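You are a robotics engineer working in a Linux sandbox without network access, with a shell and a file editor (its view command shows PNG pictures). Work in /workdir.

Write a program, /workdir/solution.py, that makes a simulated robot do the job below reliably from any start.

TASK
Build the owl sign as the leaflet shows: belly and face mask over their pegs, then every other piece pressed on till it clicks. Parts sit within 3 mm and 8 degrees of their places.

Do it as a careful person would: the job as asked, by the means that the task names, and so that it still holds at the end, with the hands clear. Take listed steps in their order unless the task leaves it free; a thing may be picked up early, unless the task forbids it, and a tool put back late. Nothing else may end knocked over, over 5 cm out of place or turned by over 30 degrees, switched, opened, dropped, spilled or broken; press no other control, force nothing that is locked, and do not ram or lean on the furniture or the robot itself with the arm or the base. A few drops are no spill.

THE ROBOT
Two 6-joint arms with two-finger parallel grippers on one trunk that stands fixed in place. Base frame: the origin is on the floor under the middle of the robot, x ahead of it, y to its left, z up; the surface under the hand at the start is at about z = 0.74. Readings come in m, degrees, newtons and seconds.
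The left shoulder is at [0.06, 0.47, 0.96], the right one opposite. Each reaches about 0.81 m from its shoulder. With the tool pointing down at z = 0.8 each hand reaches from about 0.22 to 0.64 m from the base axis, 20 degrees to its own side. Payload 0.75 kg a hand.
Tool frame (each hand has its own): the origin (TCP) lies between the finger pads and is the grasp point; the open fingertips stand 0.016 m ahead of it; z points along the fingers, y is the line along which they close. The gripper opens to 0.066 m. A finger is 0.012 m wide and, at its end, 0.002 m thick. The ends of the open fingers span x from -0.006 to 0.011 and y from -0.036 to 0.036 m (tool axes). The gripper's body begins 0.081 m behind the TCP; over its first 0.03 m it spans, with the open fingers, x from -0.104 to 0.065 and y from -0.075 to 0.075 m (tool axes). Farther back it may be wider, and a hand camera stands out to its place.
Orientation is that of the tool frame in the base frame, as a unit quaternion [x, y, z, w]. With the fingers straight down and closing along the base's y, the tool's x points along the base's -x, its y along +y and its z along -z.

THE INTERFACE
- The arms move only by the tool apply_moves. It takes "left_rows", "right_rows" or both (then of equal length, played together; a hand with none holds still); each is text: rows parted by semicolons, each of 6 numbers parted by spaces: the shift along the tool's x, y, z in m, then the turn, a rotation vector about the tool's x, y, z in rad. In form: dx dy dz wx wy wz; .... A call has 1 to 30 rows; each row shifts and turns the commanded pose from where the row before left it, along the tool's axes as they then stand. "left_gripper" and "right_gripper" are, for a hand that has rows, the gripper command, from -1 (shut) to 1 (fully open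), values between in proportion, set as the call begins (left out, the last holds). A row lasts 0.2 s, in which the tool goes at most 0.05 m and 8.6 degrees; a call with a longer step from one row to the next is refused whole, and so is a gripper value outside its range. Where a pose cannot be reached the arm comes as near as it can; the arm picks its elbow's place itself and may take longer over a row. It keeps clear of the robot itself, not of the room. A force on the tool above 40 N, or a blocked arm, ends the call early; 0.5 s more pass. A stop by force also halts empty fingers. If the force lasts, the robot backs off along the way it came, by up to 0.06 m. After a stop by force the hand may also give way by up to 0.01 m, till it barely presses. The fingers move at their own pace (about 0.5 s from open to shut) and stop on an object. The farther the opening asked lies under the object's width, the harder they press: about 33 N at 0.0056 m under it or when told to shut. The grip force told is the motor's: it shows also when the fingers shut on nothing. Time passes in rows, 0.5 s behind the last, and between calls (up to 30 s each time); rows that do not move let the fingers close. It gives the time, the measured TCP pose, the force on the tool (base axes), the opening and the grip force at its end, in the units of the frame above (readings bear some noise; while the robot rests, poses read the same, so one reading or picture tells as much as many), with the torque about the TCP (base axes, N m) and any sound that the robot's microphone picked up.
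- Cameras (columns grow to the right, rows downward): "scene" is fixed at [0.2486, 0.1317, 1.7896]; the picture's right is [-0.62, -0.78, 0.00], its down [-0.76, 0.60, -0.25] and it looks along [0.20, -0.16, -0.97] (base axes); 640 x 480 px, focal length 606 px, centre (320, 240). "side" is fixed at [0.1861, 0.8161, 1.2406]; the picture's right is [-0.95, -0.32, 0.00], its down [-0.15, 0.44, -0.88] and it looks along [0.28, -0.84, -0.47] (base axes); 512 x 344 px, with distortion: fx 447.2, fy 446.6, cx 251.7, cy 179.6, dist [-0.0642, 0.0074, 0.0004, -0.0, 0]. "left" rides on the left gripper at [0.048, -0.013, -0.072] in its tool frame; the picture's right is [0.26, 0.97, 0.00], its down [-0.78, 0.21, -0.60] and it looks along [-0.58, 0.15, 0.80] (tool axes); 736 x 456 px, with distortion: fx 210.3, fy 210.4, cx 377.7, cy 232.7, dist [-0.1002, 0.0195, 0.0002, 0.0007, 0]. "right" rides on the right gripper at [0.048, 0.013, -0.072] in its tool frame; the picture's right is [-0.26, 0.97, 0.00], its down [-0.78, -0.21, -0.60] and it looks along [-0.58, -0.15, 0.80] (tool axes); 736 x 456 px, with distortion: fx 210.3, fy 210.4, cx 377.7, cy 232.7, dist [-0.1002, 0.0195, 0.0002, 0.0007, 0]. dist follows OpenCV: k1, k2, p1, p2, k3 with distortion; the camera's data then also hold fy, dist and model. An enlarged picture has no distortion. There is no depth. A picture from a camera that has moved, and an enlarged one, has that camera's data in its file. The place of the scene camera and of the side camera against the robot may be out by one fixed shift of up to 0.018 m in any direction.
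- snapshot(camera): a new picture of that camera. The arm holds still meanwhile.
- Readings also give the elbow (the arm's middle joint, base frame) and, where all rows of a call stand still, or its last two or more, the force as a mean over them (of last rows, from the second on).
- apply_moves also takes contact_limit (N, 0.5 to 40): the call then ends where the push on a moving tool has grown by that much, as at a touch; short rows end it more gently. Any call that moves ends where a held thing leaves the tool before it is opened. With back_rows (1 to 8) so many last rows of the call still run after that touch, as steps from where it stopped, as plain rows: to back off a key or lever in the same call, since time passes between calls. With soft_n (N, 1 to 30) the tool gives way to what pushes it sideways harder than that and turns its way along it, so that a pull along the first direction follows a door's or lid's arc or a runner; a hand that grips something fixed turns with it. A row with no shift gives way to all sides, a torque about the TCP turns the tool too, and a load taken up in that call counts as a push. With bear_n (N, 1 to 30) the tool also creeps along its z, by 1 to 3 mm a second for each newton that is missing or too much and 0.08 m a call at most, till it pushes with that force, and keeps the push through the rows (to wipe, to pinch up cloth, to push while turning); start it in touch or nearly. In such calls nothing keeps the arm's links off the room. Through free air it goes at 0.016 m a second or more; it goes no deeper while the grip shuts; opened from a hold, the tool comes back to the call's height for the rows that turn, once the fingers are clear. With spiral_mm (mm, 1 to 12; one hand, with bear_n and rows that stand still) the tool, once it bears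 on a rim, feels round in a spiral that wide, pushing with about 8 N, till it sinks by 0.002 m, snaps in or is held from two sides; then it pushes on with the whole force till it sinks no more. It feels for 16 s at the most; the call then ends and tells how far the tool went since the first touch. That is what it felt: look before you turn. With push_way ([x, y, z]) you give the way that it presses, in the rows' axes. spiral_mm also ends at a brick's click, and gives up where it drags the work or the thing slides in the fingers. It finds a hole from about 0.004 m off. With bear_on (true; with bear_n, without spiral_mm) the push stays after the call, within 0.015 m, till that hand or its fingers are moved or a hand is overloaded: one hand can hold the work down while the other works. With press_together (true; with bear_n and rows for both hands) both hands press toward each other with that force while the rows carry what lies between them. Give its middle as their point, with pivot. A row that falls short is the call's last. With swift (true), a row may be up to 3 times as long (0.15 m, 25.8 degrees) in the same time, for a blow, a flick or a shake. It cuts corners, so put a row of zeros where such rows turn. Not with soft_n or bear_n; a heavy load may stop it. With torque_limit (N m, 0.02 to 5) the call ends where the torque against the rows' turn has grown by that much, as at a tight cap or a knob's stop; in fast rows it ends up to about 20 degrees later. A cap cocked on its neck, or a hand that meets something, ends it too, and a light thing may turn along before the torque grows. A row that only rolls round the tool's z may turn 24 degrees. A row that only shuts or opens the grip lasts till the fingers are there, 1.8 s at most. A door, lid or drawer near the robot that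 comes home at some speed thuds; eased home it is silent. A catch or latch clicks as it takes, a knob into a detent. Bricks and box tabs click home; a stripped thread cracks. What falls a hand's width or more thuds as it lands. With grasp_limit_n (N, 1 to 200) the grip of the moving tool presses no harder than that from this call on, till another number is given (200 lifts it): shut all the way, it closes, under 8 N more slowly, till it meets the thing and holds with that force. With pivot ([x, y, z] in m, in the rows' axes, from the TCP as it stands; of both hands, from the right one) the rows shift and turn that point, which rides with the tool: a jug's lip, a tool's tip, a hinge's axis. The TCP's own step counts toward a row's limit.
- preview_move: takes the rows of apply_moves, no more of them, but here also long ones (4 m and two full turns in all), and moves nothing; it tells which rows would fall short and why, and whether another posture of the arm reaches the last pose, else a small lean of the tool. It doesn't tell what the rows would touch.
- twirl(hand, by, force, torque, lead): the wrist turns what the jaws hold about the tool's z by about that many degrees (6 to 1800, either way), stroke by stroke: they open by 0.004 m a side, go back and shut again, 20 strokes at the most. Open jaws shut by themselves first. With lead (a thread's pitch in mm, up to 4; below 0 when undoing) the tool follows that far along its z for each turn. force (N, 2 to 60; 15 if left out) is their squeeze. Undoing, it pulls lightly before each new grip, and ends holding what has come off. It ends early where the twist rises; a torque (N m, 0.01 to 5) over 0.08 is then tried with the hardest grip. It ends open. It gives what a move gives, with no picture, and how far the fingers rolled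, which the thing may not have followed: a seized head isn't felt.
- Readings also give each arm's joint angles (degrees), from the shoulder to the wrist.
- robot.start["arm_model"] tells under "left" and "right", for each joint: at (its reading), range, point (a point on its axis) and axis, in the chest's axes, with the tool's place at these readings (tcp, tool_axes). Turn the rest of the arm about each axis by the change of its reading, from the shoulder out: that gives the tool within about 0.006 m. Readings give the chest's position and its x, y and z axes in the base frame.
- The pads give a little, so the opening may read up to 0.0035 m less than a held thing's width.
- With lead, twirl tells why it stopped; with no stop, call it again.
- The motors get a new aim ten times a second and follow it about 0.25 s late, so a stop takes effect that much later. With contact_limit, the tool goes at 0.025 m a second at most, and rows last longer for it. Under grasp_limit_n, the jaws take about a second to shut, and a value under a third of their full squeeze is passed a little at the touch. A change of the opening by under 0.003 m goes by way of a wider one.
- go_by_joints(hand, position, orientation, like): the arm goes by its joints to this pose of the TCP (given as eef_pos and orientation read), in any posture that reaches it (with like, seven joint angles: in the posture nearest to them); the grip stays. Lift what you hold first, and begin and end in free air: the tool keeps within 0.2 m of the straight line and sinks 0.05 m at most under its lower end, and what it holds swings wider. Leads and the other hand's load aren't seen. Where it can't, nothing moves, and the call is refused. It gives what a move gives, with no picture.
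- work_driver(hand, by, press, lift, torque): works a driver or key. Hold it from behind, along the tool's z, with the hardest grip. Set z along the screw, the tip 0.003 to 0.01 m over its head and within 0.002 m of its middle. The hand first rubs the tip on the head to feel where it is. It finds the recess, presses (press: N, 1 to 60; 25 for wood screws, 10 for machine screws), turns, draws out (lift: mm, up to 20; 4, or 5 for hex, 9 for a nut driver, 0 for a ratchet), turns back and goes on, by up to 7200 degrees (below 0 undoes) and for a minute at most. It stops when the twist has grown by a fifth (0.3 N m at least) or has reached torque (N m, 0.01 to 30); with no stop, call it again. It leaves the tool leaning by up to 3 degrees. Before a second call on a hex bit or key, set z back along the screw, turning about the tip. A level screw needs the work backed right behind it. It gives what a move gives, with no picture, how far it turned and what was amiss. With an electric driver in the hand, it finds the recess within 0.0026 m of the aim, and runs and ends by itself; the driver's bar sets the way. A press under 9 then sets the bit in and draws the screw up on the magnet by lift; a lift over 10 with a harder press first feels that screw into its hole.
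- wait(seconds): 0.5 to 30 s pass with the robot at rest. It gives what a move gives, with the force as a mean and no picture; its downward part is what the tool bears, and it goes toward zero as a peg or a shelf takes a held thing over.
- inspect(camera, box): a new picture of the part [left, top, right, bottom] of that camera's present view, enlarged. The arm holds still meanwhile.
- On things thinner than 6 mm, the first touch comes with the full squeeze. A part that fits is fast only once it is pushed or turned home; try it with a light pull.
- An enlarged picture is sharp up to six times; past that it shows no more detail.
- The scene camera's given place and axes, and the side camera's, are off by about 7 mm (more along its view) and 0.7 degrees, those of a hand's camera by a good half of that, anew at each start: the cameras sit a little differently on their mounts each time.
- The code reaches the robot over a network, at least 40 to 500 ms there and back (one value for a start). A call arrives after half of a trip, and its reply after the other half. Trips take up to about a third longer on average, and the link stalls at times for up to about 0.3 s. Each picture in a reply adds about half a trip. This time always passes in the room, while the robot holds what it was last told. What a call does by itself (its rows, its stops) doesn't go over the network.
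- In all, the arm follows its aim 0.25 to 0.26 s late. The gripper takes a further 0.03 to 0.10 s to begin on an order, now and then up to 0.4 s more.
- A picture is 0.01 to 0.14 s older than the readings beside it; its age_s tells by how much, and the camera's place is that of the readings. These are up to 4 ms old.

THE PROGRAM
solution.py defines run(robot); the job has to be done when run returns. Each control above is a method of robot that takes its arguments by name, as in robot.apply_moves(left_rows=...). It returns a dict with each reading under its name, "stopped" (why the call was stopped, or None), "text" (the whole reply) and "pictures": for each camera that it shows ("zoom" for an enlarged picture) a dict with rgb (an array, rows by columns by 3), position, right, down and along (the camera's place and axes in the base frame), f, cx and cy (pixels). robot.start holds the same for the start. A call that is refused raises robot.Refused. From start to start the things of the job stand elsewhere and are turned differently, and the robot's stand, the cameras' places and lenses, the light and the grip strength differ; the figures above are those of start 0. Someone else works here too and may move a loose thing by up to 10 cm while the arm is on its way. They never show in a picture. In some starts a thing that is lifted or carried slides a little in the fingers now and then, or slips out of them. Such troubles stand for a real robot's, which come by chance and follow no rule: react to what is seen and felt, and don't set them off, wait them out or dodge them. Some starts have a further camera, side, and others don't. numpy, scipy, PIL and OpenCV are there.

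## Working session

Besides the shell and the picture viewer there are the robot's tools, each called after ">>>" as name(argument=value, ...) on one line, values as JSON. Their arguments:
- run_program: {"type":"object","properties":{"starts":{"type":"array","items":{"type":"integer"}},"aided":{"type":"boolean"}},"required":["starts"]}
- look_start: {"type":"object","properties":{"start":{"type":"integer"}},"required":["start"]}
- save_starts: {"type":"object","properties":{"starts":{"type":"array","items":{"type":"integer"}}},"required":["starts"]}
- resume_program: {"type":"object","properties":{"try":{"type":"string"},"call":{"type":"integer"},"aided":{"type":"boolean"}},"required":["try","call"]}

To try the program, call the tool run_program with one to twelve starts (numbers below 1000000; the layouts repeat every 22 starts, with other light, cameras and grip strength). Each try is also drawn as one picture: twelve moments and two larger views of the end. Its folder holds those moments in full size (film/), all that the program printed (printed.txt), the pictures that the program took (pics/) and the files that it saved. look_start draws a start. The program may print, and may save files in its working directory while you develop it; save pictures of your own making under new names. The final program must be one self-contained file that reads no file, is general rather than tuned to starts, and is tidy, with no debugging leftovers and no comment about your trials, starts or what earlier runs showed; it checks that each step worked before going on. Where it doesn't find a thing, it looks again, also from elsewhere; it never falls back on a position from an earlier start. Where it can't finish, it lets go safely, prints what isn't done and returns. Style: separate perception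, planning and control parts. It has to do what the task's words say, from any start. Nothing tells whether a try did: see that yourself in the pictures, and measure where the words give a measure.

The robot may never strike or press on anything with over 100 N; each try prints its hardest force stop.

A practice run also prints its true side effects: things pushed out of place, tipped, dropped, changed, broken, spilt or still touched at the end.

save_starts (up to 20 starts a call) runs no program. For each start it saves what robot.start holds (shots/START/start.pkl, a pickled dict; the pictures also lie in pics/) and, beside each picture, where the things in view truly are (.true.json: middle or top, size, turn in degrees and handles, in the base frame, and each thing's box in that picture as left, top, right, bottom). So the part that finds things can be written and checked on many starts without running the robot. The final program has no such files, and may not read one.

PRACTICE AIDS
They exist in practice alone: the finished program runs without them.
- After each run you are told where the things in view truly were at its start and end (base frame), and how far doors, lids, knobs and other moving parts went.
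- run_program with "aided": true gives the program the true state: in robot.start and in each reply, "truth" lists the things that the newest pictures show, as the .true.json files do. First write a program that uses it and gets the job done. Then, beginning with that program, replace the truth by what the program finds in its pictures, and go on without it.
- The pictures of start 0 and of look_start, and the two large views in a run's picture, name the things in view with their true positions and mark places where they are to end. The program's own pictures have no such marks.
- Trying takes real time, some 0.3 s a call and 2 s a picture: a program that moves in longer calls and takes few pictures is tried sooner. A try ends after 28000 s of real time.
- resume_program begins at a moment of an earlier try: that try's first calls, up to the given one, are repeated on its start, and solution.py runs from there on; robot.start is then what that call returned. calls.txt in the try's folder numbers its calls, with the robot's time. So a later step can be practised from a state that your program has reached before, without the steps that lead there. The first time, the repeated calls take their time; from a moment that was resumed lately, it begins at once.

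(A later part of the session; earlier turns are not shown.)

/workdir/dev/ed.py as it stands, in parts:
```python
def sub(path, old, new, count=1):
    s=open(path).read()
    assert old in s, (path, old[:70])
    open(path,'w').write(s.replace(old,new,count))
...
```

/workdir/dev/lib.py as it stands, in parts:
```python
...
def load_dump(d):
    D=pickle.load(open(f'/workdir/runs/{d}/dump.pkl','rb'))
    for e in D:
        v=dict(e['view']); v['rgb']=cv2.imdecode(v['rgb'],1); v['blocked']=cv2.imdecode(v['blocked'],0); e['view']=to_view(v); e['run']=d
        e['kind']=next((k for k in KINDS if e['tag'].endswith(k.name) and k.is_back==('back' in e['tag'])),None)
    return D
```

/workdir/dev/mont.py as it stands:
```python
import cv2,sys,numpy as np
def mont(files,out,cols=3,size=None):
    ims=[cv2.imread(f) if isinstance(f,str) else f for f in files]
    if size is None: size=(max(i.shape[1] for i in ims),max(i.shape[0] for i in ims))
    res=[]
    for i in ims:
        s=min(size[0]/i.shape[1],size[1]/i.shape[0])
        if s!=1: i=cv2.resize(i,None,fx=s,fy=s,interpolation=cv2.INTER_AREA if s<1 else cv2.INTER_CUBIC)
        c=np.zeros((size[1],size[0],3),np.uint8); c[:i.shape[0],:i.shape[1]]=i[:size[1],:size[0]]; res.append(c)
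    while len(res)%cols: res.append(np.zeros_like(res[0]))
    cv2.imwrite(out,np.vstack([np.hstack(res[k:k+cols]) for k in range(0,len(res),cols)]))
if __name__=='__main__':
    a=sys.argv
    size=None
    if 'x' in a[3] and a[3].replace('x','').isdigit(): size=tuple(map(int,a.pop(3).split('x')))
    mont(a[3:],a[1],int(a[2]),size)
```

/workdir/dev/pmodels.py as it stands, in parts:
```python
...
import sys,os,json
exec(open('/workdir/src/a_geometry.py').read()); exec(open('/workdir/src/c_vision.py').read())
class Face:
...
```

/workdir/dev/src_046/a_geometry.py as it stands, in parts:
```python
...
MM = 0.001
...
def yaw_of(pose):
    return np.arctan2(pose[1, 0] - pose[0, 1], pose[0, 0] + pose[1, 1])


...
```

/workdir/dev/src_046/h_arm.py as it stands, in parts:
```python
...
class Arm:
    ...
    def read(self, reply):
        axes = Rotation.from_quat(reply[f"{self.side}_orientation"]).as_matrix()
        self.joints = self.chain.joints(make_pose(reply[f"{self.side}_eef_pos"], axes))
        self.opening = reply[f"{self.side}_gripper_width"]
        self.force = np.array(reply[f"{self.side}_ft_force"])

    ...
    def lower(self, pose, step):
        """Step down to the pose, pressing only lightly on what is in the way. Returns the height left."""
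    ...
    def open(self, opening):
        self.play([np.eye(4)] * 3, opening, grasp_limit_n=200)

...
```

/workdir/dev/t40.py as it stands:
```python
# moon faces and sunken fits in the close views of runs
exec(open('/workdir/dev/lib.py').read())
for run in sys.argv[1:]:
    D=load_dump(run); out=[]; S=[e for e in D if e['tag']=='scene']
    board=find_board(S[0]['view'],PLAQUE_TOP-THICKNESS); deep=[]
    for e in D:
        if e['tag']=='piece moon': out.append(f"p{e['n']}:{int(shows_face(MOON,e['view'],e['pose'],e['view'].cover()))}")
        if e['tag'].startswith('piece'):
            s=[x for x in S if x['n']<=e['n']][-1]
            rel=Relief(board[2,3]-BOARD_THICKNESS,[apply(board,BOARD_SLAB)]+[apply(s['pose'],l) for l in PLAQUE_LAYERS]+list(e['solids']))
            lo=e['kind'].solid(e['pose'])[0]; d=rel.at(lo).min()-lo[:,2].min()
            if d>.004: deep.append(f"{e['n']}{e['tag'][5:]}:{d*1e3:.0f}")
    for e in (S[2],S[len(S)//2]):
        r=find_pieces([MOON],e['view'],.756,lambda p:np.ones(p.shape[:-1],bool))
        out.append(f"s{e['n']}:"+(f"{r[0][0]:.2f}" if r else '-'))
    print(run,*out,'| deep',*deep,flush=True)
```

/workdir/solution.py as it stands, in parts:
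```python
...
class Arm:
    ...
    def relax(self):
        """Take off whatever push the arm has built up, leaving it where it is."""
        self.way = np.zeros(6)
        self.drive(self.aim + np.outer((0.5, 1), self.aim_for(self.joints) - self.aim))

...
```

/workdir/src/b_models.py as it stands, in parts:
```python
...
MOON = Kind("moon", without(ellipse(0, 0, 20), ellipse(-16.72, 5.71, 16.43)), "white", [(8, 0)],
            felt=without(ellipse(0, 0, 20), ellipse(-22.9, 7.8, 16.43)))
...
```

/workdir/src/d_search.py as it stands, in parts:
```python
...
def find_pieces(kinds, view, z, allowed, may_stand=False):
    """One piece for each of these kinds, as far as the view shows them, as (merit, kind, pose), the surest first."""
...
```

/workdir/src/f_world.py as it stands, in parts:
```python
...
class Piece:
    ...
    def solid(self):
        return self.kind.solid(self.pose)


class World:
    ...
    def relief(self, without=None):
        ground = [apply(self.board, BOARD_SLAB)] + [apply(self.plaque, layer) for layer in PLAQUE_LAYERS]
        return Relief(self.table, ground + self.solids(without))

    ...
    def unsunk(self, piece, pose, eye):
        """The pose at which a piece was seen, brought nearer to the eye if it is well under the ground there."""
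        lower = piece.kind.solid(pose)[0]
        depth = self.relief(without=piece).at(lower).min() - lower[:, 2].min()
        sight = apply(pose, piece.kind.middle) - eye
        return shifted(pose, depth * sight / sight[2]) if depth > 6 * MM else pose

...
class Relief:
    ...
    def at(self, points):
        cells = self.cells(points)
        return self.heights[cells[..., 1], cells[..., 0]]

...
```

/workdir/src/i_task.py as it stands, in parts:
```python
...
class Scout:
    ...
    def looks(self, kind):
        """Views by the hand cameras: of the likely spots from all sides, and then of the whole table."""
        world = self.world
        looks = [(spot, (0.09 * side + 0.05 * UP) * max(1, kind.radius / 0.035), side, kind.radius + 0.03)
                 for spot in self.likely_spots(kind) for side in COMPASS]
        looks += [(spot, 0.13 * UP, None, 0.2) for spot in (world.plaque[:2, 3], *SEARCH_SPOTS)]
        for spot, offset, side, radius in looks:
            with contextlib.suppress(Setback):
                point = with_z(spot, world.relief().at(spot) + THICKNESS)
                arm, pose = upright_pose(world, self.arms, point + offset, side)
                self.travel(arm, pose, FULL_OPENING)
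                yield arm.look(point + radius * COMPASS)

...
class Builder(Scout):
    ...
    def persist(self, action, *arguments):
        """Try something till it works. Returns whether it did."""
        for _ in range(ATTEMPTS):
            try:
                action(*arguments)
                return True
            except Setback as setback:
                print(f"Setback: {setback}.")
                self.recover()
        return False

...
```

```bash
cd /workdir && python3 - <<'E'
exec(open('dev/ed.py').read())
sub('src/f_world.py','''        lower = piece.kind.solid(pose)[0]
        depth = self.relief(without=piece).at(lower).min() - lower[:, 2].min()
''','''        underside = piece.kind.solid(pose)[0]
        depth = self.relief(without=piece).at(underside).min() - underside[:, 2].mean()
''')
sub('src/f_world.py','if depth > 6 * MM else pose','if depth > 7 * MM else pose')
sub('dev/t40.py',"lo[:,2].min()","lo[:,2].mean()")
E
python3 dev/t40.py 046_start1114 042_start1103 042_start1106 042_start1120; sed -n 1,40p src/a_geometry.py; cat src/d_cameras.py; sed -n 75,160p src/h_arm.py
```

```text
046_start1114 s67:0.89 s302:0.90 | deep 450 back beak:10 469 back beak:10 488 back beak:10 507 back beak:10 526 back beak:10 545 back beak:10
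042_start1103 s56:0.96 s316:0.96 | deep 454 eye:6
042_start1106 p391:1 p408:1 p409:1 p412:1 p435:1 s68:0.93 s274:0.93 | deep
042_start1120 p352:1 s58:0.96 s192:0.96 | deep
"""Builds the owl sign.

Models of the kit's parts are fitted to the edges in the pictures. Views of the plaque teach each arm its errors. Then,
in the leaflet's order, each piece is found, grasped, measured in the hand, lowered over its pegs and pressed on.
"""

import contextlib
import copy
import functools
import itertools

import numpy as np
import cv2
from scipy.ndimage import maximum_filter1d
from scipy.optimize import least_squares, lsq_linear
from scipy.spatial.transform import Rotation

MM = 0.001
UP = np.array([0.0, 0.0, 1.0])


# ----------------------------------------------------------------------------
# Geometry: poses are 4 x 4 matrices, lengths are metres, angles are radians
# ----------------------------------------------------------------------------

def turn(vector):
    return cv2.Rodrigues(np.asarray(vector, float))[0]


def turn_vector(matrix):
    return Rotation.from_matrix(matrix).as_rotvec()


def make_pose(position=(0, 0, 0), axes=np.eye(3)):
    pose = np.zeros(np.shape(axes)[:-2] + (4, 4))
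    pose[..., :3, :3], pose[..., :3, 3], pose[..., 3, 3] = axes, position, 1
    return pose


def flat_pose(x, y, z, yaw=0.0):


# ----------------------------------------------------------------------------
# Perception: taking pictures and listening
# ----------------------------------------------------------------------------

class Setback(Exception):
    """A step did not go as planned; it can be tried again."""


class Link:
    """Passes calls on to the robot, and counts the pieces heard to snap on, less those heard to pop off."""

    def __init__(self, robot):
        self.robot, self.start, self.clicks = robot, robot.start, 0

    def call(self, name, **arguments):
        try:
            reply = getattr(self.robot, name)(**arguments)
        except self.robot.Refused as refusal:
            raise Setback(f"{name} was refused: {refusal}")
        heard = " ".join(line for line in reply["text"].splitlines() if line.startswith("heard"))
        self.clicks += heard.count("snap") - heard.count("pop")
        return reply


class Camera:
    """Takes enlarged pictures of chosen parts of a camera's view."""

    def __init__(self, link, name):
        self.link, self.name = link, name
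        picture = link.start["pictures"][name]
        self.lens = View(picture)
        self.distortion = np.array(picture.get("dist", np.zeros(5)), float)
        self.size = np.array([self.lens.width, self.lens.height], float)

    def pixels(self, local):
        """Where the plain, distorted picture shows these points of the camera's frame."""
        flat = np.clip(local[:, :2] / np.maximum(local[:, 2:], 0.01), -1.7, 1.7)
        squared = np.sum(flat ** 2, 1, keepdims=True)
        k1, k2, _, _, k3 = self.distortion
        return self.lens.centre + self.lens.focal * flat * (1 + squared * (k1 + squared * (k2 + squared * k3)))

    def enlarge(self, low, high):
        span = self.size * np.clip(np.max((high - low) / self.size), 1 / 6, 1)
        corner = np.clip((low + high - span) / 2, 0, self.size - span)
        box = np.rint(np.r_[corner, corner + span]).astype(int).tolist()
        return View(self.link.call("inspect", camera=self.name, box=box)["pictures"]["zoom"])

    def mosaic(self, local, zoom):
        """One view of all these points of the camera's frame, pieced together from enlarged pictures."""
        pixels = self.pixels(local)
        low, high = np.clip(pixels.min(0), 0, self.size), np.clip(pixels.max(0), 0, self.size)
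        counts = np.maximum(np.ceil((high - low) * zoom / self.size), 1).astype(int)
        cell = (high - low) / counts
        tiles = [self.enlarge(low + cell * place - 3, low + cell * (place + np.ones(2)) + 3)
                 for place in np.ndindex(*counts)]
        whole = copy.copy(tiles[0])
        corners = np.array([(np.array([[0, 0], [t.width, t.height]]) - t.centre) / t.focal for t in tiles])
        whole.centre = -corners[:, 0].min(0) * whole.focal
        whole.width, whole.height = (corners[:, 1].max(0) * whole.focal + whole.centre).astype(int)
        whole.rgb = np.zeros((whole.height, whole.width, 3), np.float32)
        whole.blocked = np.ones((whole.height, whole.width), np.uint8)
        for tile in tiles:
            scale = whole.focal / tile.focal
            warp = np.c_[np.diag(scale), whole.centre - scale * tile.centre]
            for source, target in ((tile.rgb, whole.rgb), (tile.blocked, whole.blocked)):
                cv2.warpAffine(source, warp, (whole.width, whole.height), target, borderMode=cv2.BORDER_TRANSPARENT)
        return whole
        self.is_parked = False
        for first in range(0, len(steps), 30):
            self.play(steps[first:first + 30], opening)
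        self.aim = aims[-1] if touching else self.aim_for(self.joints)

    def follow(self, poses, pace, opening=None):
        """Go through the poses, by at most pace a row, taking up each joint's play where it turns back."""
        path = self.calibration.joints(subdivided([self.pose, *poses], pace))
        path = np.vstack([path[:-1], path[-2] + np.outer((0.6, 0.9, 1), path[-1] - path[-2])])
        aims = []
        for before, joints in zip(path, path[1:]):
            self.way = np.clip(self.way + (joints - before) / self.REVERSAL, -1, 1)
            aims.append(self.aim_for(joints))
        self.drive(aims, opening)

    def creep(self, pose, drop, touching=False):
        """A slow step down by drop at most, which takes out most of the sideways error. The shoulder never rises."""
        here = self.pose
        effects = np.array([difference(self.calibration.tool(self.joints + probe), here) / 1e-4
                            for probe in 1e-4 * np.eye(6)])
        wanted = 0.65 * difference(pose, here)
        wanted[2] = np.clip(pose[2, 3] - here[2, 3], -drop, 0)
        move = lsq_linear(np.vstack([(effects * self.WEIGHTS).T, 0.03 * np.eye(6)]),
                          np.r_[wanted * self.WEIGHTS, np.zeros(6)], (np.where(np.arange(6) == 1, 0, -1), 1), "bvls").x
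        way, self.way = self.way, np.clip(self.way + move / self.REVERSAL, -1, 1)
        shares = np.linspace(0, 1, 3 + int(-wanted[2] / (3 * MM)))[1:]
        self.drive(self.aim + np.outer(shares, move + self.PLAY * (self.way - way)), touching=touching)

    def miss(self, pose):
        """How far the tool is to the side of the pose, counting its turn too."""
        return norm(difference(self.pose, pose) * self.WEIGHTS * (1, 1, 0, 1, 1, 1))

    def height_over(self, pose):
        return self.pose[2, 3] - pose[2, 3]

    def approach(self, pose, tolerance, opening=None):
        """Come down to just over the pose, and in line with it."""
        self.follow([shifted(pose, 14 * MM * UP), shifted(pose, 7 * MM * UP)], 8 * MM, opening)
        for _ in range(8):
            if self.miss(pose) < tolerance and self.height_over(pose) < 4 * MM:
                return
            self.creep(pose, np.clip(self.height_over(pose) - 3 * MM, 1.5 * MM, 8 * MM))
        if self.miss(pose) > 2.5 * tolerance:
            raise Setback(f"the {self.side} arm does not settle")

    def lower(self, pose, step):
        """Step down to the pose, pressing only lightly on what is in the way. Returns the height left."""
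        stalls = 0
        while self.height_over(pose) > MM and stalls < 3:
            before = self.height_over(pose)
            self.creep(pose, step, touching=True)
            if before - self.height_over(pose) < 0.3 * min(step, before):
                stalls += 3 if self.force[2] > 9 else 1
            else:
                stalls = max(stalls - 0.5, 0)
        return self.height_over(pose)

    def relax(self):
        """Take off whatever push the arm has built up, leaving it where it is."""
        self.way = np.zeros(6)
        self.drive(self.aim + np.outer((0.5, 1), self.aim_for(self.joints) - self.aim))

    def press(self, force, clicks, depth):
        """Bear down ever harder till the count of clicks is up to this one, or the force or the depth is reached."""
        start = self.pose
        for _ in range(16):
            if self.link.clicks >= clicks or self.force[2] > force or self.height_over(start) < -depth:
                break
            self.creep(shifted(self.pose, -0.01 * UP), 3 * MM, touching=True)

    def rise(self, height):
        goal = shifted(self.pose, height * UP)
        for _ in range(3):
            self.follow([goal], 6 * MM)
            if self.height_over(goal) > -0.012:
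                break

    def open(self, opening):
        self.play([np.eye(4)] * 3, opening, grasp_limit_n=200)

    def close(self):
        """Shut gently, so that the piece can settle between the fingers, and then firmly."""
        self.play([np.eye(4)] * 6, 0.0, grasp_limit_n=6)
        self.play([np.eye(4)] * 3, 0.0, grasp_limit_n=200)
```

```bash
cd /workdir && python3 - <<'E'
exec(open('dev/ed.py').read())
sub('src/d_cameras.py','''class Link:''','''# An odd view or posture may also leave a fit or a plan with no numbers to work on.
MISHAPS = (Setback, ArithmeticError, IndexError, ValueError, cv2.error)


class Link:''')
p='src/i_task.py'
sub(p,'''            except Setback as setback:
                print(f"Setback: {setback}.")''','''            except MISHAPS as mishap:
                print(f"Setback: {mishap}.")''')
sub(p,'''            with contextlib.suppress(Setback):
                arm.relax()''','''            with contextlib.suppress(*MISHAPS):
                arm.relax()''')
sub(p,'''            with contextlib.suppress(Setback):
                if arm.load and''','''            with contextlib.suppress(*MISHAPS):
                if arm.load and''')
E
dev/build.sh; awk 'length>120' solution.py; python3 - <<'E'
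import ast,re,collections
s=open('/workdir/solution.py').read(); t=ast.parse(s)
names=collections.Counter(re.findall(r'[A-Za-z_]\w*',s))
for n in ast.walk(t):
    if isinstance(n,(ast.FunctionDef,ast.ClassDef)) and names[n.name]<2 and not n.name.startswith('__'): print('unused def',n.name)
    if isinstance(n,ast.Name) and isinstance(n.ctx,ast.Store) and names[n.id]<2: print('unused name',n.id)
    if isinstance(n,ast.Attribute) and isinstance(n.ctx,ast.Store) and names[n.attr]<2: print('unused attr',n.attr)
    if isinstance(n,ast.FunctionDef):
        used={m.id for m in ast.walk(n) if isinstance(m,ast.Name) and isinstance(m.ctx,ast.Load)}
        for a in n.args.args:
            if a.arg not in used and a.arg!='self': print('unused arg',n.name,a.arg)
        for m in ast.walk(n):
            if isinstance(m,ast.Name) and isinstance(m.ctx,ast.Store) and m.id not in used and m.id!='_': print('unused local',n.name,m.id)
    if isinstance(n,(ast.Import,ast.ImportFrom)):
        for a in n.names:
            if names[a.asname or a.name]<2: print('unused import',a.name)
E
grep -n "open(\|pickle\|truth\|print(" solution.py; grep -n "^ *#" solution.py | grep -v -- "-----" ; python3 -c "import solution" ; rm -rf __pycache__; cp -r src dev/src_047
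```

```text
2232 solution.py
unused def wrapped
561:    """Refine the pose of models that are fixed to each other, starting within reach of the truth.
1775:    def open(self, opening):
2050:        arm.open(arm.opening + room)
2138:        arm.open(FULL_OPENING)
2181:            print(f"Not sure: the {self.world.done[-1][0].name} is down, but a click is missing.")
2199:                arm.open(arm.opening + 5 * MM)
2209:                print(f"Setback: {mishap}.")
2232:    print("Not done: " + ", ".join(kind.name for kind, _ in left_over) + "." if left_over else "The owl sign is built.")
23:# Geometry: poses are 4 x 4 matrices, lengths are metres, angles are radians
131:# Flat shapes are signed distance functions of points in millimetres.
212:# The kit: shapes in millimetres, with z = 0 on a thing's coloured top
334:# The leaflet's steps: each piece, and where its top ends up on the plaque.
362:# The gripper in the tool frame. Each finger is a wedge whose end is a short edge along x.
394:# Perception: fitting the models to the edges in pictures
599:# Perception: taking pictures and listening
606:# An odd view or posture may also leave a fit or a plan with no numbers to work on.
672:# Perception: finding things whose place is not known
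677:# For each colour: how to weigh the log colours, the range in which its pieces stand out, and their hues.
1004:# Planning: the arms' kinematics
1108:# Planning: what is known of the table
1238:# Planning: grasps, places to put a piece down, pressing poses and paths
1247:# For each kind: where the fingertips may go in mm, the direction of closing in degrees, and a cost.
1627:# Control: one arm
1633:    # A joint rests at its aim plus SAG, less PLAY if it has been rising and plus PLAY if it has been falling.
1785:# Control: going places and looking at things
1951:# The job
```

```bash
cd /workdir && grep -n "def wrapped" -B3 -A5 src/*.py && python3 - <<'E'
import re
for f in ('src/a_geometry.py',):
    s=open(f).read(); n=re.sub(r'def wrapped\(.*?\n\n\n','',s,flags=re.S); assert n!=s; open(f,'w').write(n)
s=open('src/c_vision.py').read(); open('src/c_vision.py','w').write(s.replace("starting within reach of the truth","starting within reach of where they are"))
E
dev/build.sh; awk 'length>120' solution.py; diff <(cat dev/src_047/*.py) solution.py; rm -rf dev/src_047; cp -r src dev/src_047; python3 -B -c "import solution; print('ok')"
```

```text
src/a_geometry.py-105-    return np.arccos(np.clip(np.sum(unit(a) * unit(b), -1), -1, 1))
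src/a_geometry.py-106-
src/a_geometry.py-107-
src/a_geometry.py:108:def wrapped(angle):
src/a_geometry.py-109-    return (angle + np.pi) % (2 * np.pi) - np.pi
src/a_geometry.py-110-
src/a_geometry.py-111-
src/a_geometry.py-112-def norm(vectors):
src/a_geometry.py-113-    return np.linalg.norm(vectors, axis=-1)
2228 solution.py
108,111d107
< def wrapped(angle):
<     return (angle + np.pi) % (2 * np.pi) - np.pi
< 
< 
561c557
<     """Refine the pose of models that are fixed to each other, starting within reach of the truth.
---
>     """Refine the pose of models that are fixed to each other, starting within reach of where they are.
ok
```

>>> run_program(starts=[2200,2201,2202,2203,2204,2205,2206,2207,2208,2209,2210,2211], aided=false)

```text
start 2200: the program ran to its end; ended at 715 s after 422 calls; force stops 0; side effects: none; picture: runs/047_start2200/film.png
truly, at the start (base frame, m): owl plaque middle [0.371, 0.017, 0.764], turned -93.0 degrees; owl belly middle [0.545, 0.197, 0.754], turned 134.0 degrees; owl face mask middle [0.401, 0.286, 0.754], turned 154.0 degrees; owl branch middle [0.543, -0.17, 0.754], turned -11.0 degrees; owl right wing middle [0.3, -0.156, 0.745], turned 35.0 degrees; owl left wing middle [0.643, 0.329, 0.745], turned 171.0 degrees; owl beak middle [0.507, -0.317, 0.754], turned -47.0 degrees; owl eye middle [0.381, -0.287, 0.754], turned 115.0 degrees; owl eye middle [0.52, -0.246, 0.754], turned 80.0 degrees; owl moon middle [0.521, 0.33, 0.754], turned 85.0 degrees; beige work board middle [0.487, 0.016, 0.744], turned -87.0 degrees
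truly, at the end (base frame, m): owl plaque middle [0.37, 0.019, 0.764], turned -92.0 degrees; owl belly middle [0.335, 0.02, 0.767], turned -92.0 degrees; owl face mask middle [0.409, 0.018, 0.767], turned -92.0 degrees; owl branch middle [0.287, 0.023, 0.767], turned -92.0 degrees; owl right wing middle [0.342, -0.016, 0.777], turned -92.0 degrees; owl left wing middle [0.345, 0.056, 0.777], turned -92.0 degrees; owl beak middle [0.392, 0.018, 0.777], turned -93.0 degrees; owl eye middle [0.415, -0.012, 0.777], turned -37.0 degrees; owl eye middle [0.417, 0.046, 0.777], turned -124.0 degrees; owl moon middle [0.445, -0.07, 0.764], turned -95.0 degrees
Setback: the belly is not where it was.
The owl sign is built.

start 2201: the program ran to its end; ended at 827 s after 450 calls; force stops 0; side effects: none; picture: runs/047_start2201/film.png
truly, at the start (base frame, m): owl plaque middle [0.478, -0.083, 0.764], turned -91.0 degrees; owl belly middle [0.642, 0.109, 0.75], turned -148.0 degrees; owl face mask middle [0.518, 0.209, 0.754], turned 72.0 degrees; owl branch middle [0.337, -0.435, 0.753], turned 79.0 degrees; owl right wing middle [0.331, -0.223, 0.75], turned -14.0 degrees; owl left wing middle [0.419, 0.189, 0.754], turned 13.0 degrees; owl beak middle [0.668, -0.273, 0.745], turned 62.0 degrees; owl eye middle [0.462, -0.374, 0.754], turned 94.0 degrees; owl eye middle [0.536, -0.281, 0.754], turned -122.0 degrees; owl moon middle [0.424, 0.083, 0.754], turned -24.0 degrees; beige work board middle [0.483, -0.083, 0.744], turned -91.0 degrees
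truly, at the end (base frame, m): owl plaque middle [0.479, -0.082, 0.764], turned -91.0 degrees; owl belly middle [0.443, -0.081, 0.767], turned -91.0 degrees; owl face mask middle [0.518, -0.083, 0.767], turned -91.0 degrees; owl branch middle [0.395, -0.08, 0.767], turned -91.0 degrees; owl right wing middle [0.451, -0.118, 0.777], turned -91.0 degrees; owl left wing middle [0.453, -0.045, 0.777], turned -92.0 degrees; owl beak middle [0.501, -0.082, 0.777], turned -92.0 degrees; owl eye middle [0.524, -0.112, 0.777], turned -31.0 degrees; owl eye middle [0.526, -0.054, 0.777], turned 28.0 degrees; owl moon middle [0.555, -0.169, 0.764], turned -94.0 degrees
Setback: the right arm did not get through: stopped in row 8 (right hand): the held thing left the tool; the commanded pose is now the measured one.
The owl sign is built.

start 2202: the program ran to its end; ended at 852 s after 473 calls; force stops 0; side effects: none; picture: runs/047_start2202/film.png
truly, at the start (base frame, m): owl plaque middle [0.488, 0.025, 0.764], turned -90.0 degrees; owl belly middle [0.382, 0.293, 0.754], turned 98.0 degrees; owl face mask middle [0.619, 0.264, 0.754], turned 174.0 degrees; owl branch middle [0.628, -0.256, 0.754], turned 46.0 degrees; owl right wing middle [0.29, -0.015, 0.745], turned -58.0 degrees; owl left wing middle [0.487, 0.259, 0.754], turned 130.0 degrees; owl beak middle [0.392, -0.209, 0.754], turned 171.0 degrees; owl eye middle [0.312, -0.273, 0.745], turned 177.0 degrees; owl eye middle [0.457, -0.137, 0.754], turned 61.0 degrees; owl moon middle [0.345, 0.19, 0.75], turned 118.0 degrees; beige work board middle [0.493, 0.025, 0.744], turned -90.0 degrees
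truly, at the end (base frame, m): owl plaque middle [0.489, 0.025, 0.764], turned -89.0 degrees; owl belly middle [0.453, 0.025, 0.767], turned -89.0 degrees; owl face mask middle [0.528, 0.025, 0.767], turned -89.0 degrees; owl branch middle [0.405, 0.024, 0.767], turned -89.0 degrees; owl right wing middle [0.462, -0.012, 0.777], turned -89.0 degrees; owl left wing middle [0.461, 0.061, 0.777], turned -90.0 degrees; owl beak middle [0.51, 0.025, 0.777], turned -89.0 degrees; owl eye middle [0.535, -0.004, 0.777], turned 25.0 degrees; owl eye middle [0.534, 0.054, 0.777], turned 128.0 degrees; owl moon middle [0.568, -0.06, 0.764], turned -92.0 degrees
The owl sign is built.

start 2203: the program ran to its end; ended at 946 s after 464 calls; force stops 0; side effects: none; picture: runs/047_start2203/film.png
truly, at the start (base frame, m): owl plaque middle [0.527, -0.024, 0.764], turned -89.0 degrees; owl belly middle [0.356, 0.193, 0.754], turned 16.0 degrees; owl face mask middle [0.463, 0.221, 0.754], turned 178.0 degrees; owl branch middle [0.627, -0.235, 0.754], turned 51.0 degrees; owl right wing middle [0.327, -0.202, 0.75], turned 70.0 degrees; owl left wing middle [0.459, 0.366, 0.754], turned -24.0 degrees; owl beak middle [0.3, -0.022, 0.745], turned -143.0 degrees; owl eye middle [0.425, -0.299, 0.754], turned -124.0 degrees; owl eye middle [0.355, -0.278, 0.753], turned -120.0 degrees; owl moon middle [0.697, 0.23, 0.745], turned -12.0 degrees; beige work board middle [0.493, 0.025, 0.744], turned -90.0 degrees
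truly, at the end (base frame, m): owl plaque middle [0.529, -0.02, 0.764], turned -88.0 degrees; owl belly middle [0.493, -0.021, 0.767], turned -88.0 degrees; owl face mask middle [0.569, -0.019, 0.767], turned -88.0 degrees; owl branch middle [0.445, -0.022, 0.767], turned -88.0 degrees; owl right wing middle [0.503, -0.057, 0.777], turned -88.0 degrees; owl left wing middle [0.501, 0.015, 0.777], turned -89.0 degrees; owl beak middle [0.551, -0.019, 0.777], turned -88.0 degrees; owl eye middle [0.574, 0.011, 0.777], turned 126.0 degrees; owl eye middle [0.576, -0.047, 0.777], turned 106.0 degrees; owl moon middle [0.61, -0.103, 0.764], turned -91.0 degrees
The owl sign is built.

start 2204: the program ran to its end; ended at 961 s after 512 calls; force stops 0; side effects: none; picture: runs/047_start2204/film.png
truly, at the start (base frame, m): owl plaque middle [0.494, -0.037, 0.764], turned -2.0 degrees; owl belly middle [0.622, 0.351, 0.754], turned -7.0 degrees; owl face mask middle [0.409, 0.357, 0.754], turned 83.0 degrees; owl branch middle [0.344, -0.306, 0.749], turned 88.0 degrees; owl right wing middle [0.644, -0.254, 0.751], turned -104.0 degrees; owl left wing middle [0.348, 0.208, 0.752], turned 102.0 degrees; owl beak middle [0.291, -0.068, 0.745], turned -56.0 degrees; owl eye middle [0.532, -0.209, 0.754], turned 63.0 degrees; owl eye middle [0.545, -0.271, 0.754], turned -173.0 degrees; owl moon middle [0.565, 0.132, 0.754], turned -151.0 degrees; beige work board middle [0.493, 0.025, 0.744], turned -90.0 degrees
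truly, at the end (base frame, m): owl plaque middle [0.504, -0.045, 0.764], turned -2.0 degrees; owl belly middle [0.503, -0.081, 0.767], turned -2.0 degrees; owl face mask middle [0.506, -0.006, 0.767], turned -3.0 degrees; owl branch middle [0.501, -0.129, 0.767], turned -2.0 degrees; owl right wing middle [0.539, -0.074, 0.777], turned -2.0 degrees; owl left wing middle [0.467, -0.071, 0.777], turned -3.0 degrees; owl beak middle [0.505, -0.024, 0.777], turned -2.0 degrees; owl eye middle [0.477, 0.002, 0.777], turned 68.0 degrees; owl eye middle [0.535, -0.001, 0.777], turned -44.0 degrees; owl moon middle [0.593, 0.029, 0.764], turned -6.0 degrees
The owl sign is built.

start 2205: the program ran to its end; ended at 904 s after 466 calls; force stops 0; side effects: none; picture: runs/047_start2205/film.png
truly, at the start (base frame, m): owl plaque middle [0.476, 0.079, 0.764], turned -89.0 degrees; owl belly middle [0.312, 0.336, 0.745], turned -31.0 degrees; owl face mask middle [0.695, 0.338, 0.745], turned 110.0 degrees; owl branch middle [0.517, -0.144, 0.754], turned -177.0 degrees; owl right wing middle [0.327, -0.179, 0.751], turned -109.0 degrees; owl left wing middle [0.552, 0.264, 0.754], turned 13.0 degrees; owl beak middle [0.335, -0.061, 0.753], turned 84.0 degrees; owl eye middle [0.523, -0.073, 0.754], turned 105.0 degrees; owl eye middle [0.522, -0.25, 0.754], turned -19.0 degrees; owl moon middle [0.419, 0.24, 0.754], turned 180.0 degrees; beige work board middle [0.481, 0.079, 0.744], turned -89.0 degrees
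truly, at the end (base frame, m): owl plaque middle [0.475, 0.081, 0.764], turned -90.0 degrees; owl belly middle [0.439, 0.082, 0.767], turned -90.0 degrees; owl face mask middle [0.515, 0.081, 0.767], turned -90.0 degrees; owl branch middle [0.392, 0.082, 0.767], turned -90.0 degrees; owl right wing middle [0.448, 0.045, 0.777], turned -90.0 degrees; owl left wing middle [0.448, 0.118, 0.777], turned -91.0 degrees; owl beak middle [0.497, 0.081, 0.777], turned -91.0 degrees; owl eye middle [0.521, 0.11, 0.777], turned 36.0 degrees; owl eye middle [0.521, 0.052, 0.777], turned 121.0 degrees; owl moon middle [0.553, -0.005, 0.764], turned -93.0 degrees
The owl sign is built.

start 2206: the program ran to its end; ended at 781 s after 444 calls; force stops 0; side effects: none; picture: runs/047_start2206/film.png
truly, at the start (base frame, m): owl plaque middle [0.462, -0.068, 0.764], turned -91.0 degrees; owl belly middle [0.412, 0.121, 0.754], turned -134.0 degrees; owl face mask middle [0.556, 0.182, 0.754], turned 90.0 degrees; owl branch middle [0.471, -0.411, 0.754], turned -1.0 degrees; owl right wing middle [0.481, -0.226, 0.754], turned 83.0 degrees; owl left wing middle [0.317, 0.112, 0.75], turned -144.0 degrees; owl beak middle [0.642, -0.31, 0.745], turned -135.0 degrees; owl eye middle [0.494, -0.34, 0.754], turned -31.0 degrees; owl eye middle [0.604, -0.165, 0.753], turned 86.0 degrees; owl moon middle [0.661, 0.094, 0.745], turned 145.0 degrees; beige work board middle [0.467, -0.068, 0.744], turned -91.0 degrees
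truly, at the end (base frame, m): owl plaque middle [0.462, -0.068, 0.764], turned -90.0 degrees; owl belly middle [0.426, -0.068, 0.767], turned -90.0 degrees; owl face mask middle [0.501, -0.069, 0.767], turned -90.0 degrees; owl branch middle [0.378, -0.068, 0.767], turned -90.0 degrees; owl right wing middle [0.435, -0.104, 0.777], turned -90.0 degrees; owl left wing middle [0.435, -0.032, 0.777], turned -91.0 degrees; owl beak middle [0.483, -0.068, 0.777], turned -90.0 degrees; owl eye middle [0.508, -0.098, 0.777], turned -152.0 degrees; owl eye middle [0.508, -0.04, 0.777], turned 132.0 degrees; owl moon middle [0.54, -0.155, 0.764], turned -93.0 degrees
The owl sign is built.

start 2207: the program ran to its end; ended at 782 s after 421 calls; force stops 0; side effects: none; picture: runs/047_start2207/film.png
truly, at the start (base frame, m): owl plaque middle [0.521, 0.009, 0.764], turned -5.0 degrees; owl belly middle [0.299, 0.039, 0.745], turned 119.0 degrees; owl face mask middle [0.625, 0.323, 0.754], turned -22.0 degrees; owl branch middle [0.495, -0.306, 0.754], turned 84.0 degrees; owl right wing middle [0.282, -0.107, 0.745], turned -166.0 degrees; owl left wing middle [0.441, 0.215, 0.754], turned 11.0 degrees; owl beak middle [0.432, -0.368, 0.745], turned -160.0 degrees; owl eye middle [0.554, -0.191, 0.754], turned 76.0 degrees; owl eye middle [0.366, -0.32, 0.754], turned 167.0 degrees; owl moon middle [0.519, 0.316, 0.754], turned 35.0 degrees; beige work board middle [0.496, 0.01, 0.744], turned -90.0 degrees
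truly, at the end (base frame, m): owl plaque middle [0.526, 0.009, 0.764], turned -5.0 degrees; owl belly middle [0.522, -0.027, 0.767], turned -6.0 degrees; owl face mask middle [0.53, 0.048, 0.767], turned -5.0 degrees; owl branch middle [0.518, -0.075, 0.767], turned -6.0 degrees; owl right wing middle [0.559, -0.022, 0.777], turned -5.0 degrees; owl left wing middle [0.487, -0.015, 0.777], turned -6.0 degrees; owl beak middle [0.528, 0.03, 0.777], turned -5.0 degrees; owl eye middle [0.501, 0.057, 0.777], turned 11.0 degrees; owl eye middle [0.559, 0.052, 0.777], turned 88.0 degrees; owl moon middle [0.619, 0.078, 0.764], turned -8.0 degrees
Setback: the right arm did not get through: stopped in row 25 (right hand): the held thing left the tool; the commanded pose is now the measured one.
The owl sign is built.

start 2208: the program ran to its end; ended at 759 s after 435 calls; force stops 0; side effects: none; picture: runs/047_start2208/film.png
truly, at the start (base frame, m): owl plaque middle [0.488, 0.025, 0.764], turned -90.0 degrees; owl belly middle [0.352, 0.198, 0.752], turned 4.0 degrees; owl face mask middle [0.632, 0.369, 0.753], turned 80.0 degrees; owl branch middle [0.566, -0.264, 0.754], turned 81.0 degrees; owl right wing middle [0.312, -0.162, 0.745], turned -16.0 degrees; owl left wing middle [0.435, 0.192, 0.754], turned -4.0 degrees; owl beak middle [0.667, 0.118, 0.745], turned 55.0 degrees; owl eye middle [0.382, -0.371, 0.745], turned -88.0 degrees; owl eye middle [0.496, -0.255, 0.754], turned -175.0 degrees; owl moon middle [0.545, 0.402, 0.745], turned 126.0 degrees; beige work board middle [0.493, 0.025, 0.744], turned -90.0 degrees
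truly, at the end (base frame, m): owl plaque middle [0.491, 0.029, 0.764], turned -90.0 degrees; owl belly middle [0.455, 0.029, 0.767], turned -90.0 degrees; owl face mask middle [0.531, 0.029, 0.767], turned -90.0 degrees; owl branch middle [0.407, 0.03, 0.767], turned -90.0 degrees; owl right wing middle [0.464, -0.007, 0.777], turned -90.0 degrees; owl left wing middle [0.464, 0.066, 0.777], turned -90.0 degrees; owl beak middle [0.513, 0.03, 0.777], turned -92.0 degrees; owl eye middle [0.537, 0.0, 0.777], turned 132.0 degrees; owl eye middle [0.537, 0.058, 0.777], turned 115.0 degrees; owl moon middle [0.569, -0.056, 0.764], turned -93.0 degrees
The owl sign is built.

start 2209: the program ran to its end; ended at 783 s after 411 calls; force stops 0; side effects: none; picture: runs/047_start2209/film.png
truly, at the start (base frame, m): owl plaque middle [0.432, -0.11, 0.764], turned 62.0 degrees; owl belly middle [0.46, 0.097, 0.754], turned 74.0 degrees; owl face mask middle [0.452, 0.261, 0.754], turned -1.0 degrees; owl branch middle [0.618, -0.323, 0.754], turned 0.0 degrees; owl right wing middle [0.458, -0.419, 0.753], turned -178.0 degrees; owl left wing middle [0.645, 0.056, 0.751], turned -118.0 degrees; owl beak middle [0.615, -0.241, 0.754], turned 60.0 degrees; owl eye middle [0.372, -0.296, 0.754], turned -17.0 degrees; owl eye middle [0.63, -0.134, 0.752], turned -103.0 degrees; owl moon middle [0.403, 0.188, 0.754], turned 78.0 degrees; beige work board middle [0.492, -0.072, 0.744], turned -92.0 degrees
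truly, at the end (base frame, m): owl plaque middle [0.429, -0.114, 0.764], turned 62.0 degrees; owl belly middle [0.46, -0.13, 0.767], turned 62.0 degrees; owl face mask middle [0.394, -0.095, 0.767], turned 62.0 degrees; owl branch middle [0.502, -0.153, 0.767], turned 63.0 degrees; owl right wing middle [0.469, -0.095, 0.777], turned 62.0 degrees; owl left wing middle [0.436, -0.158, 0.777], turned 62.0 degrees; owl beak middle [0.41, -0.104, 0.777], turned 62.0 degrees; owl eye middle [0.374, -0.118, 0.777], turned -106.0 degrees; owl eye middle [0.401, -0.067, 0.777], turned -154.0 degrees; owl moon middle [0.4, -0.002, 0.764], turned 60.0 degrees
The owl sign is built.

start 2210: the program ran to its end; ended at 843 s after 453 calls; force stops 0; side effects: none; picture: runs/047_start2210/film.png
truly, at the start (base frame, m): owl plaque middle [0.368, 0.075, 0.764], turned 6.0 degrees; owl belly middle [0.597, 0.402, 0.745], turned -60.0 degrees; owl face mask middle [0.574, 0.241, 0.754], turned 77.0 degrees; owl branch middle [0.527, -0.259, 0.754], turned 27.0 degrees; owl right wing middle [0.664, -0.133, 0.745], turned -10.0 degrees; owl left wing middle [0.604, 0.056, 0.754], turned -120.0 degrees; owl beak middle [0.297, -0.26, 0.745], turned 176.0 degrees; owl eye middle [0.374, -0.137, 0.754], turned -78.0 degrees; owl eye middle [0.377, -0.198, 0.754], turned -154.0 degrees; owl moon middle [0.666, 0.139, 0.745], turned 13.0 degrees; beige work board middle [0.493, 0.025, 0.744], turned -90.0 degrees
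truly, at the end (base frame, m): owl plaque middle [0.367, 0.077, 0.764], turned 6.0 degrees; owl belly middle [0.371, 0.041, 0.767], turned 7.0 degrees; owl face mask middle [0.362, 0.116, 0.767], turned 6.0 degrees; owl branch middle [0.376, -0.006, 0.767], turned 7.0 degrees; owl right wing middle [0.406, 0.054, 0.777], turned 6.0 degrees; owl left wing middle [0.334, 0.046, 0.777], turned 6.0 degrees; owl beak middle [0.365, 0.098, 0.777], turned 6.0 degrees; owl eye middle [0.333, 0.119, 0.777], turned 159.0 degrees; owl eye middle [0.391, 0.126, 0.777], turned 35.0 degrees; owl moon middle [0.444, 0.164, 0.764], turned 4.0 degrees
Setback: the left arm did not get through: stopped in row 9 (left hand): the held thing left the tool; the commanded pose is now the measured one.
The owl sign is built.

start 2211: the program ran to its end; ended at 801 s after 450 calls; force stops 0; side effects: none; picture: runs/047_start2211/film.png
truly, at the start (base frame, m): owl plaque middle [0.497, 0.032, 0.764], turned -89.0 degrees; owl belly middle [0.507, 0.186, 0.754], turned -95.0 degrees; owl face mask middle [0.617, 0.228, 0.754], turned 80.0 degrees; owl branch middle [0.476, -0.125, 0.754], turned 0.0 degrees; owl right wing middle [0.45, -0.264, 0.754], turned 69.0 degrees; owl left wing middle [0.634, 0.372, 0.754], turned -82.0 degrees; owl beak middle [0.379, -0.203, 0.754], turned -22.0 degrees; owl eye middle [0.552, -0.366, 0.745], turned 30.0 degrees; owl eye middle [0.322, -0.265, 0.745], turned 96.0 degrees; owl moon middle [0.482, 0.288, 0.754], turned -149.0 degrees; beige work board middle [0.502, 0.032, 0.744], turned -89.0 degrees
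truly, at the end (base frame, m): owl plaque middle [0.502, 0.035, 0.764], turned -90.0 degrees; owl belly middle [0.466, 0.035, 0.767], turned -90.0 degrees; owl face mask middle [0.541, 0.035, 0.767], turned -90.0 degrees; owl branch middle [0.418, 0.034, 0.767], turned -90.0 degrees; owl right wing middle [0.475, -0.001, 0.777], turned -89.0 degrees; owl left wing middle [0.475, 0.071, 0.777], turned -90.0 degrees; owl beak middle [0.523, 0.035, 0.777], turned -89.0 degrees; owl eye middle [0.548, 0.006, 0.777], turned 178.0 degrees; owl eye middle [0.548, 0.064, 0.777], turned 36.0 degrees; owl moon middle [0.58, -0.051, 0.764], turned -92.0 degrees
The owl sign is built.
```

```bash
cd /workdir; ls runs/047_start2200 runs/047_start2200/film | head -40; ls runs/047_start2200/pics | tail -5; tail -5 runs/047_start2200/printed.txt; tail -3 runs/047_start2200/calls.txt | cut -c1-200; cat > dev/t41.py <<'E'
# fitted yaw of the loose moon against its true yaw (relative to the plaque's)
exec(open('/workdir/dev/lib.py').read())
for run in sys.argv[1:]:
    D=load_dump(run); S=[e for e in D if e['tag']=='scene']; e=S[2]; T={t['name']:t for t in e['truth']}
    r=find_pieces([MOON],e['view'],.756,lambda p:np.ones(p.shape[:-1],bool))
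    w=lambda a:(a+180)%360-180
    print(run,'moon fit-truth',round(w(np.degrees(yaw_of(r[0][2]))-T['owl moon']['yaw']),1),'tilt',T['owl moon']['tilt'],'plaque fit-truth',round(w(np.degrees(yaw_of(e['pose']))-T['owl plaque']['yaw']),1),flush=True)
E
python3 dev/t41.py $(ls runs | grep -E "^042")
```

```text
runs/047_start2200:
calls.txt
film
film.png
pics
printed.txt
solution.py

runs/047_start2200/film:
00_0s.png
01_31s.png
02_65s.png
03_92s.png
04_126s.png
05_170s.png
06_230s.png
07_296s.png
08_372s.png
09_461s.png
10_602s.png
11_715s.png
433_zoom.png
448_zoom.json
448_zoom.png
449_zoom.json
449_zoom.png
Setback: the belly is not where it was.
The owl sign is built.
420 707.8 s apply_moves
421 714.4 s apply_moves
422 715.3 s apply_moves
042_start1103 moon fit-truth 2.2 tilt 0 plaque fit-truth -0.5
042_start1106 moon fit-truth 3.1 tilt 0 plaque fit-truth 0.1
042_start1108 moon fit-truth 3.0 tilt 0 plaque fit-truth 0.1
042_start1110 moon fit-truth 2.7 tilt 0 plaque fit-truth 0.3
042_start1111 moon fit-truth 2.8 tilt 0 plaque fit-truth -0.2
042_start1113 moon fit-truth 5.0 tilt 29 plaque fit-truth -0.3
042_start1114 moon fit-truth 1.4 tilt 20 plaque fit-truth 0.2
042_start1115 moon fit-truth 3.5 tilt 0 plaque fit-truth -0.1
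042_start1116 moon fit-truth 2.7 tilt 0 plaque fit-truth 0.2
042_start1117 moon fit-truth 3.0 tilt 0 plaque fit-truth -0.4
042_start1120 moon fit-truth 3.4 tilt 0 plaque fit-truth 0.7
042_start1121 moon fit-truth 1.7 tilt 0 plaque fit-truth 0.1
```

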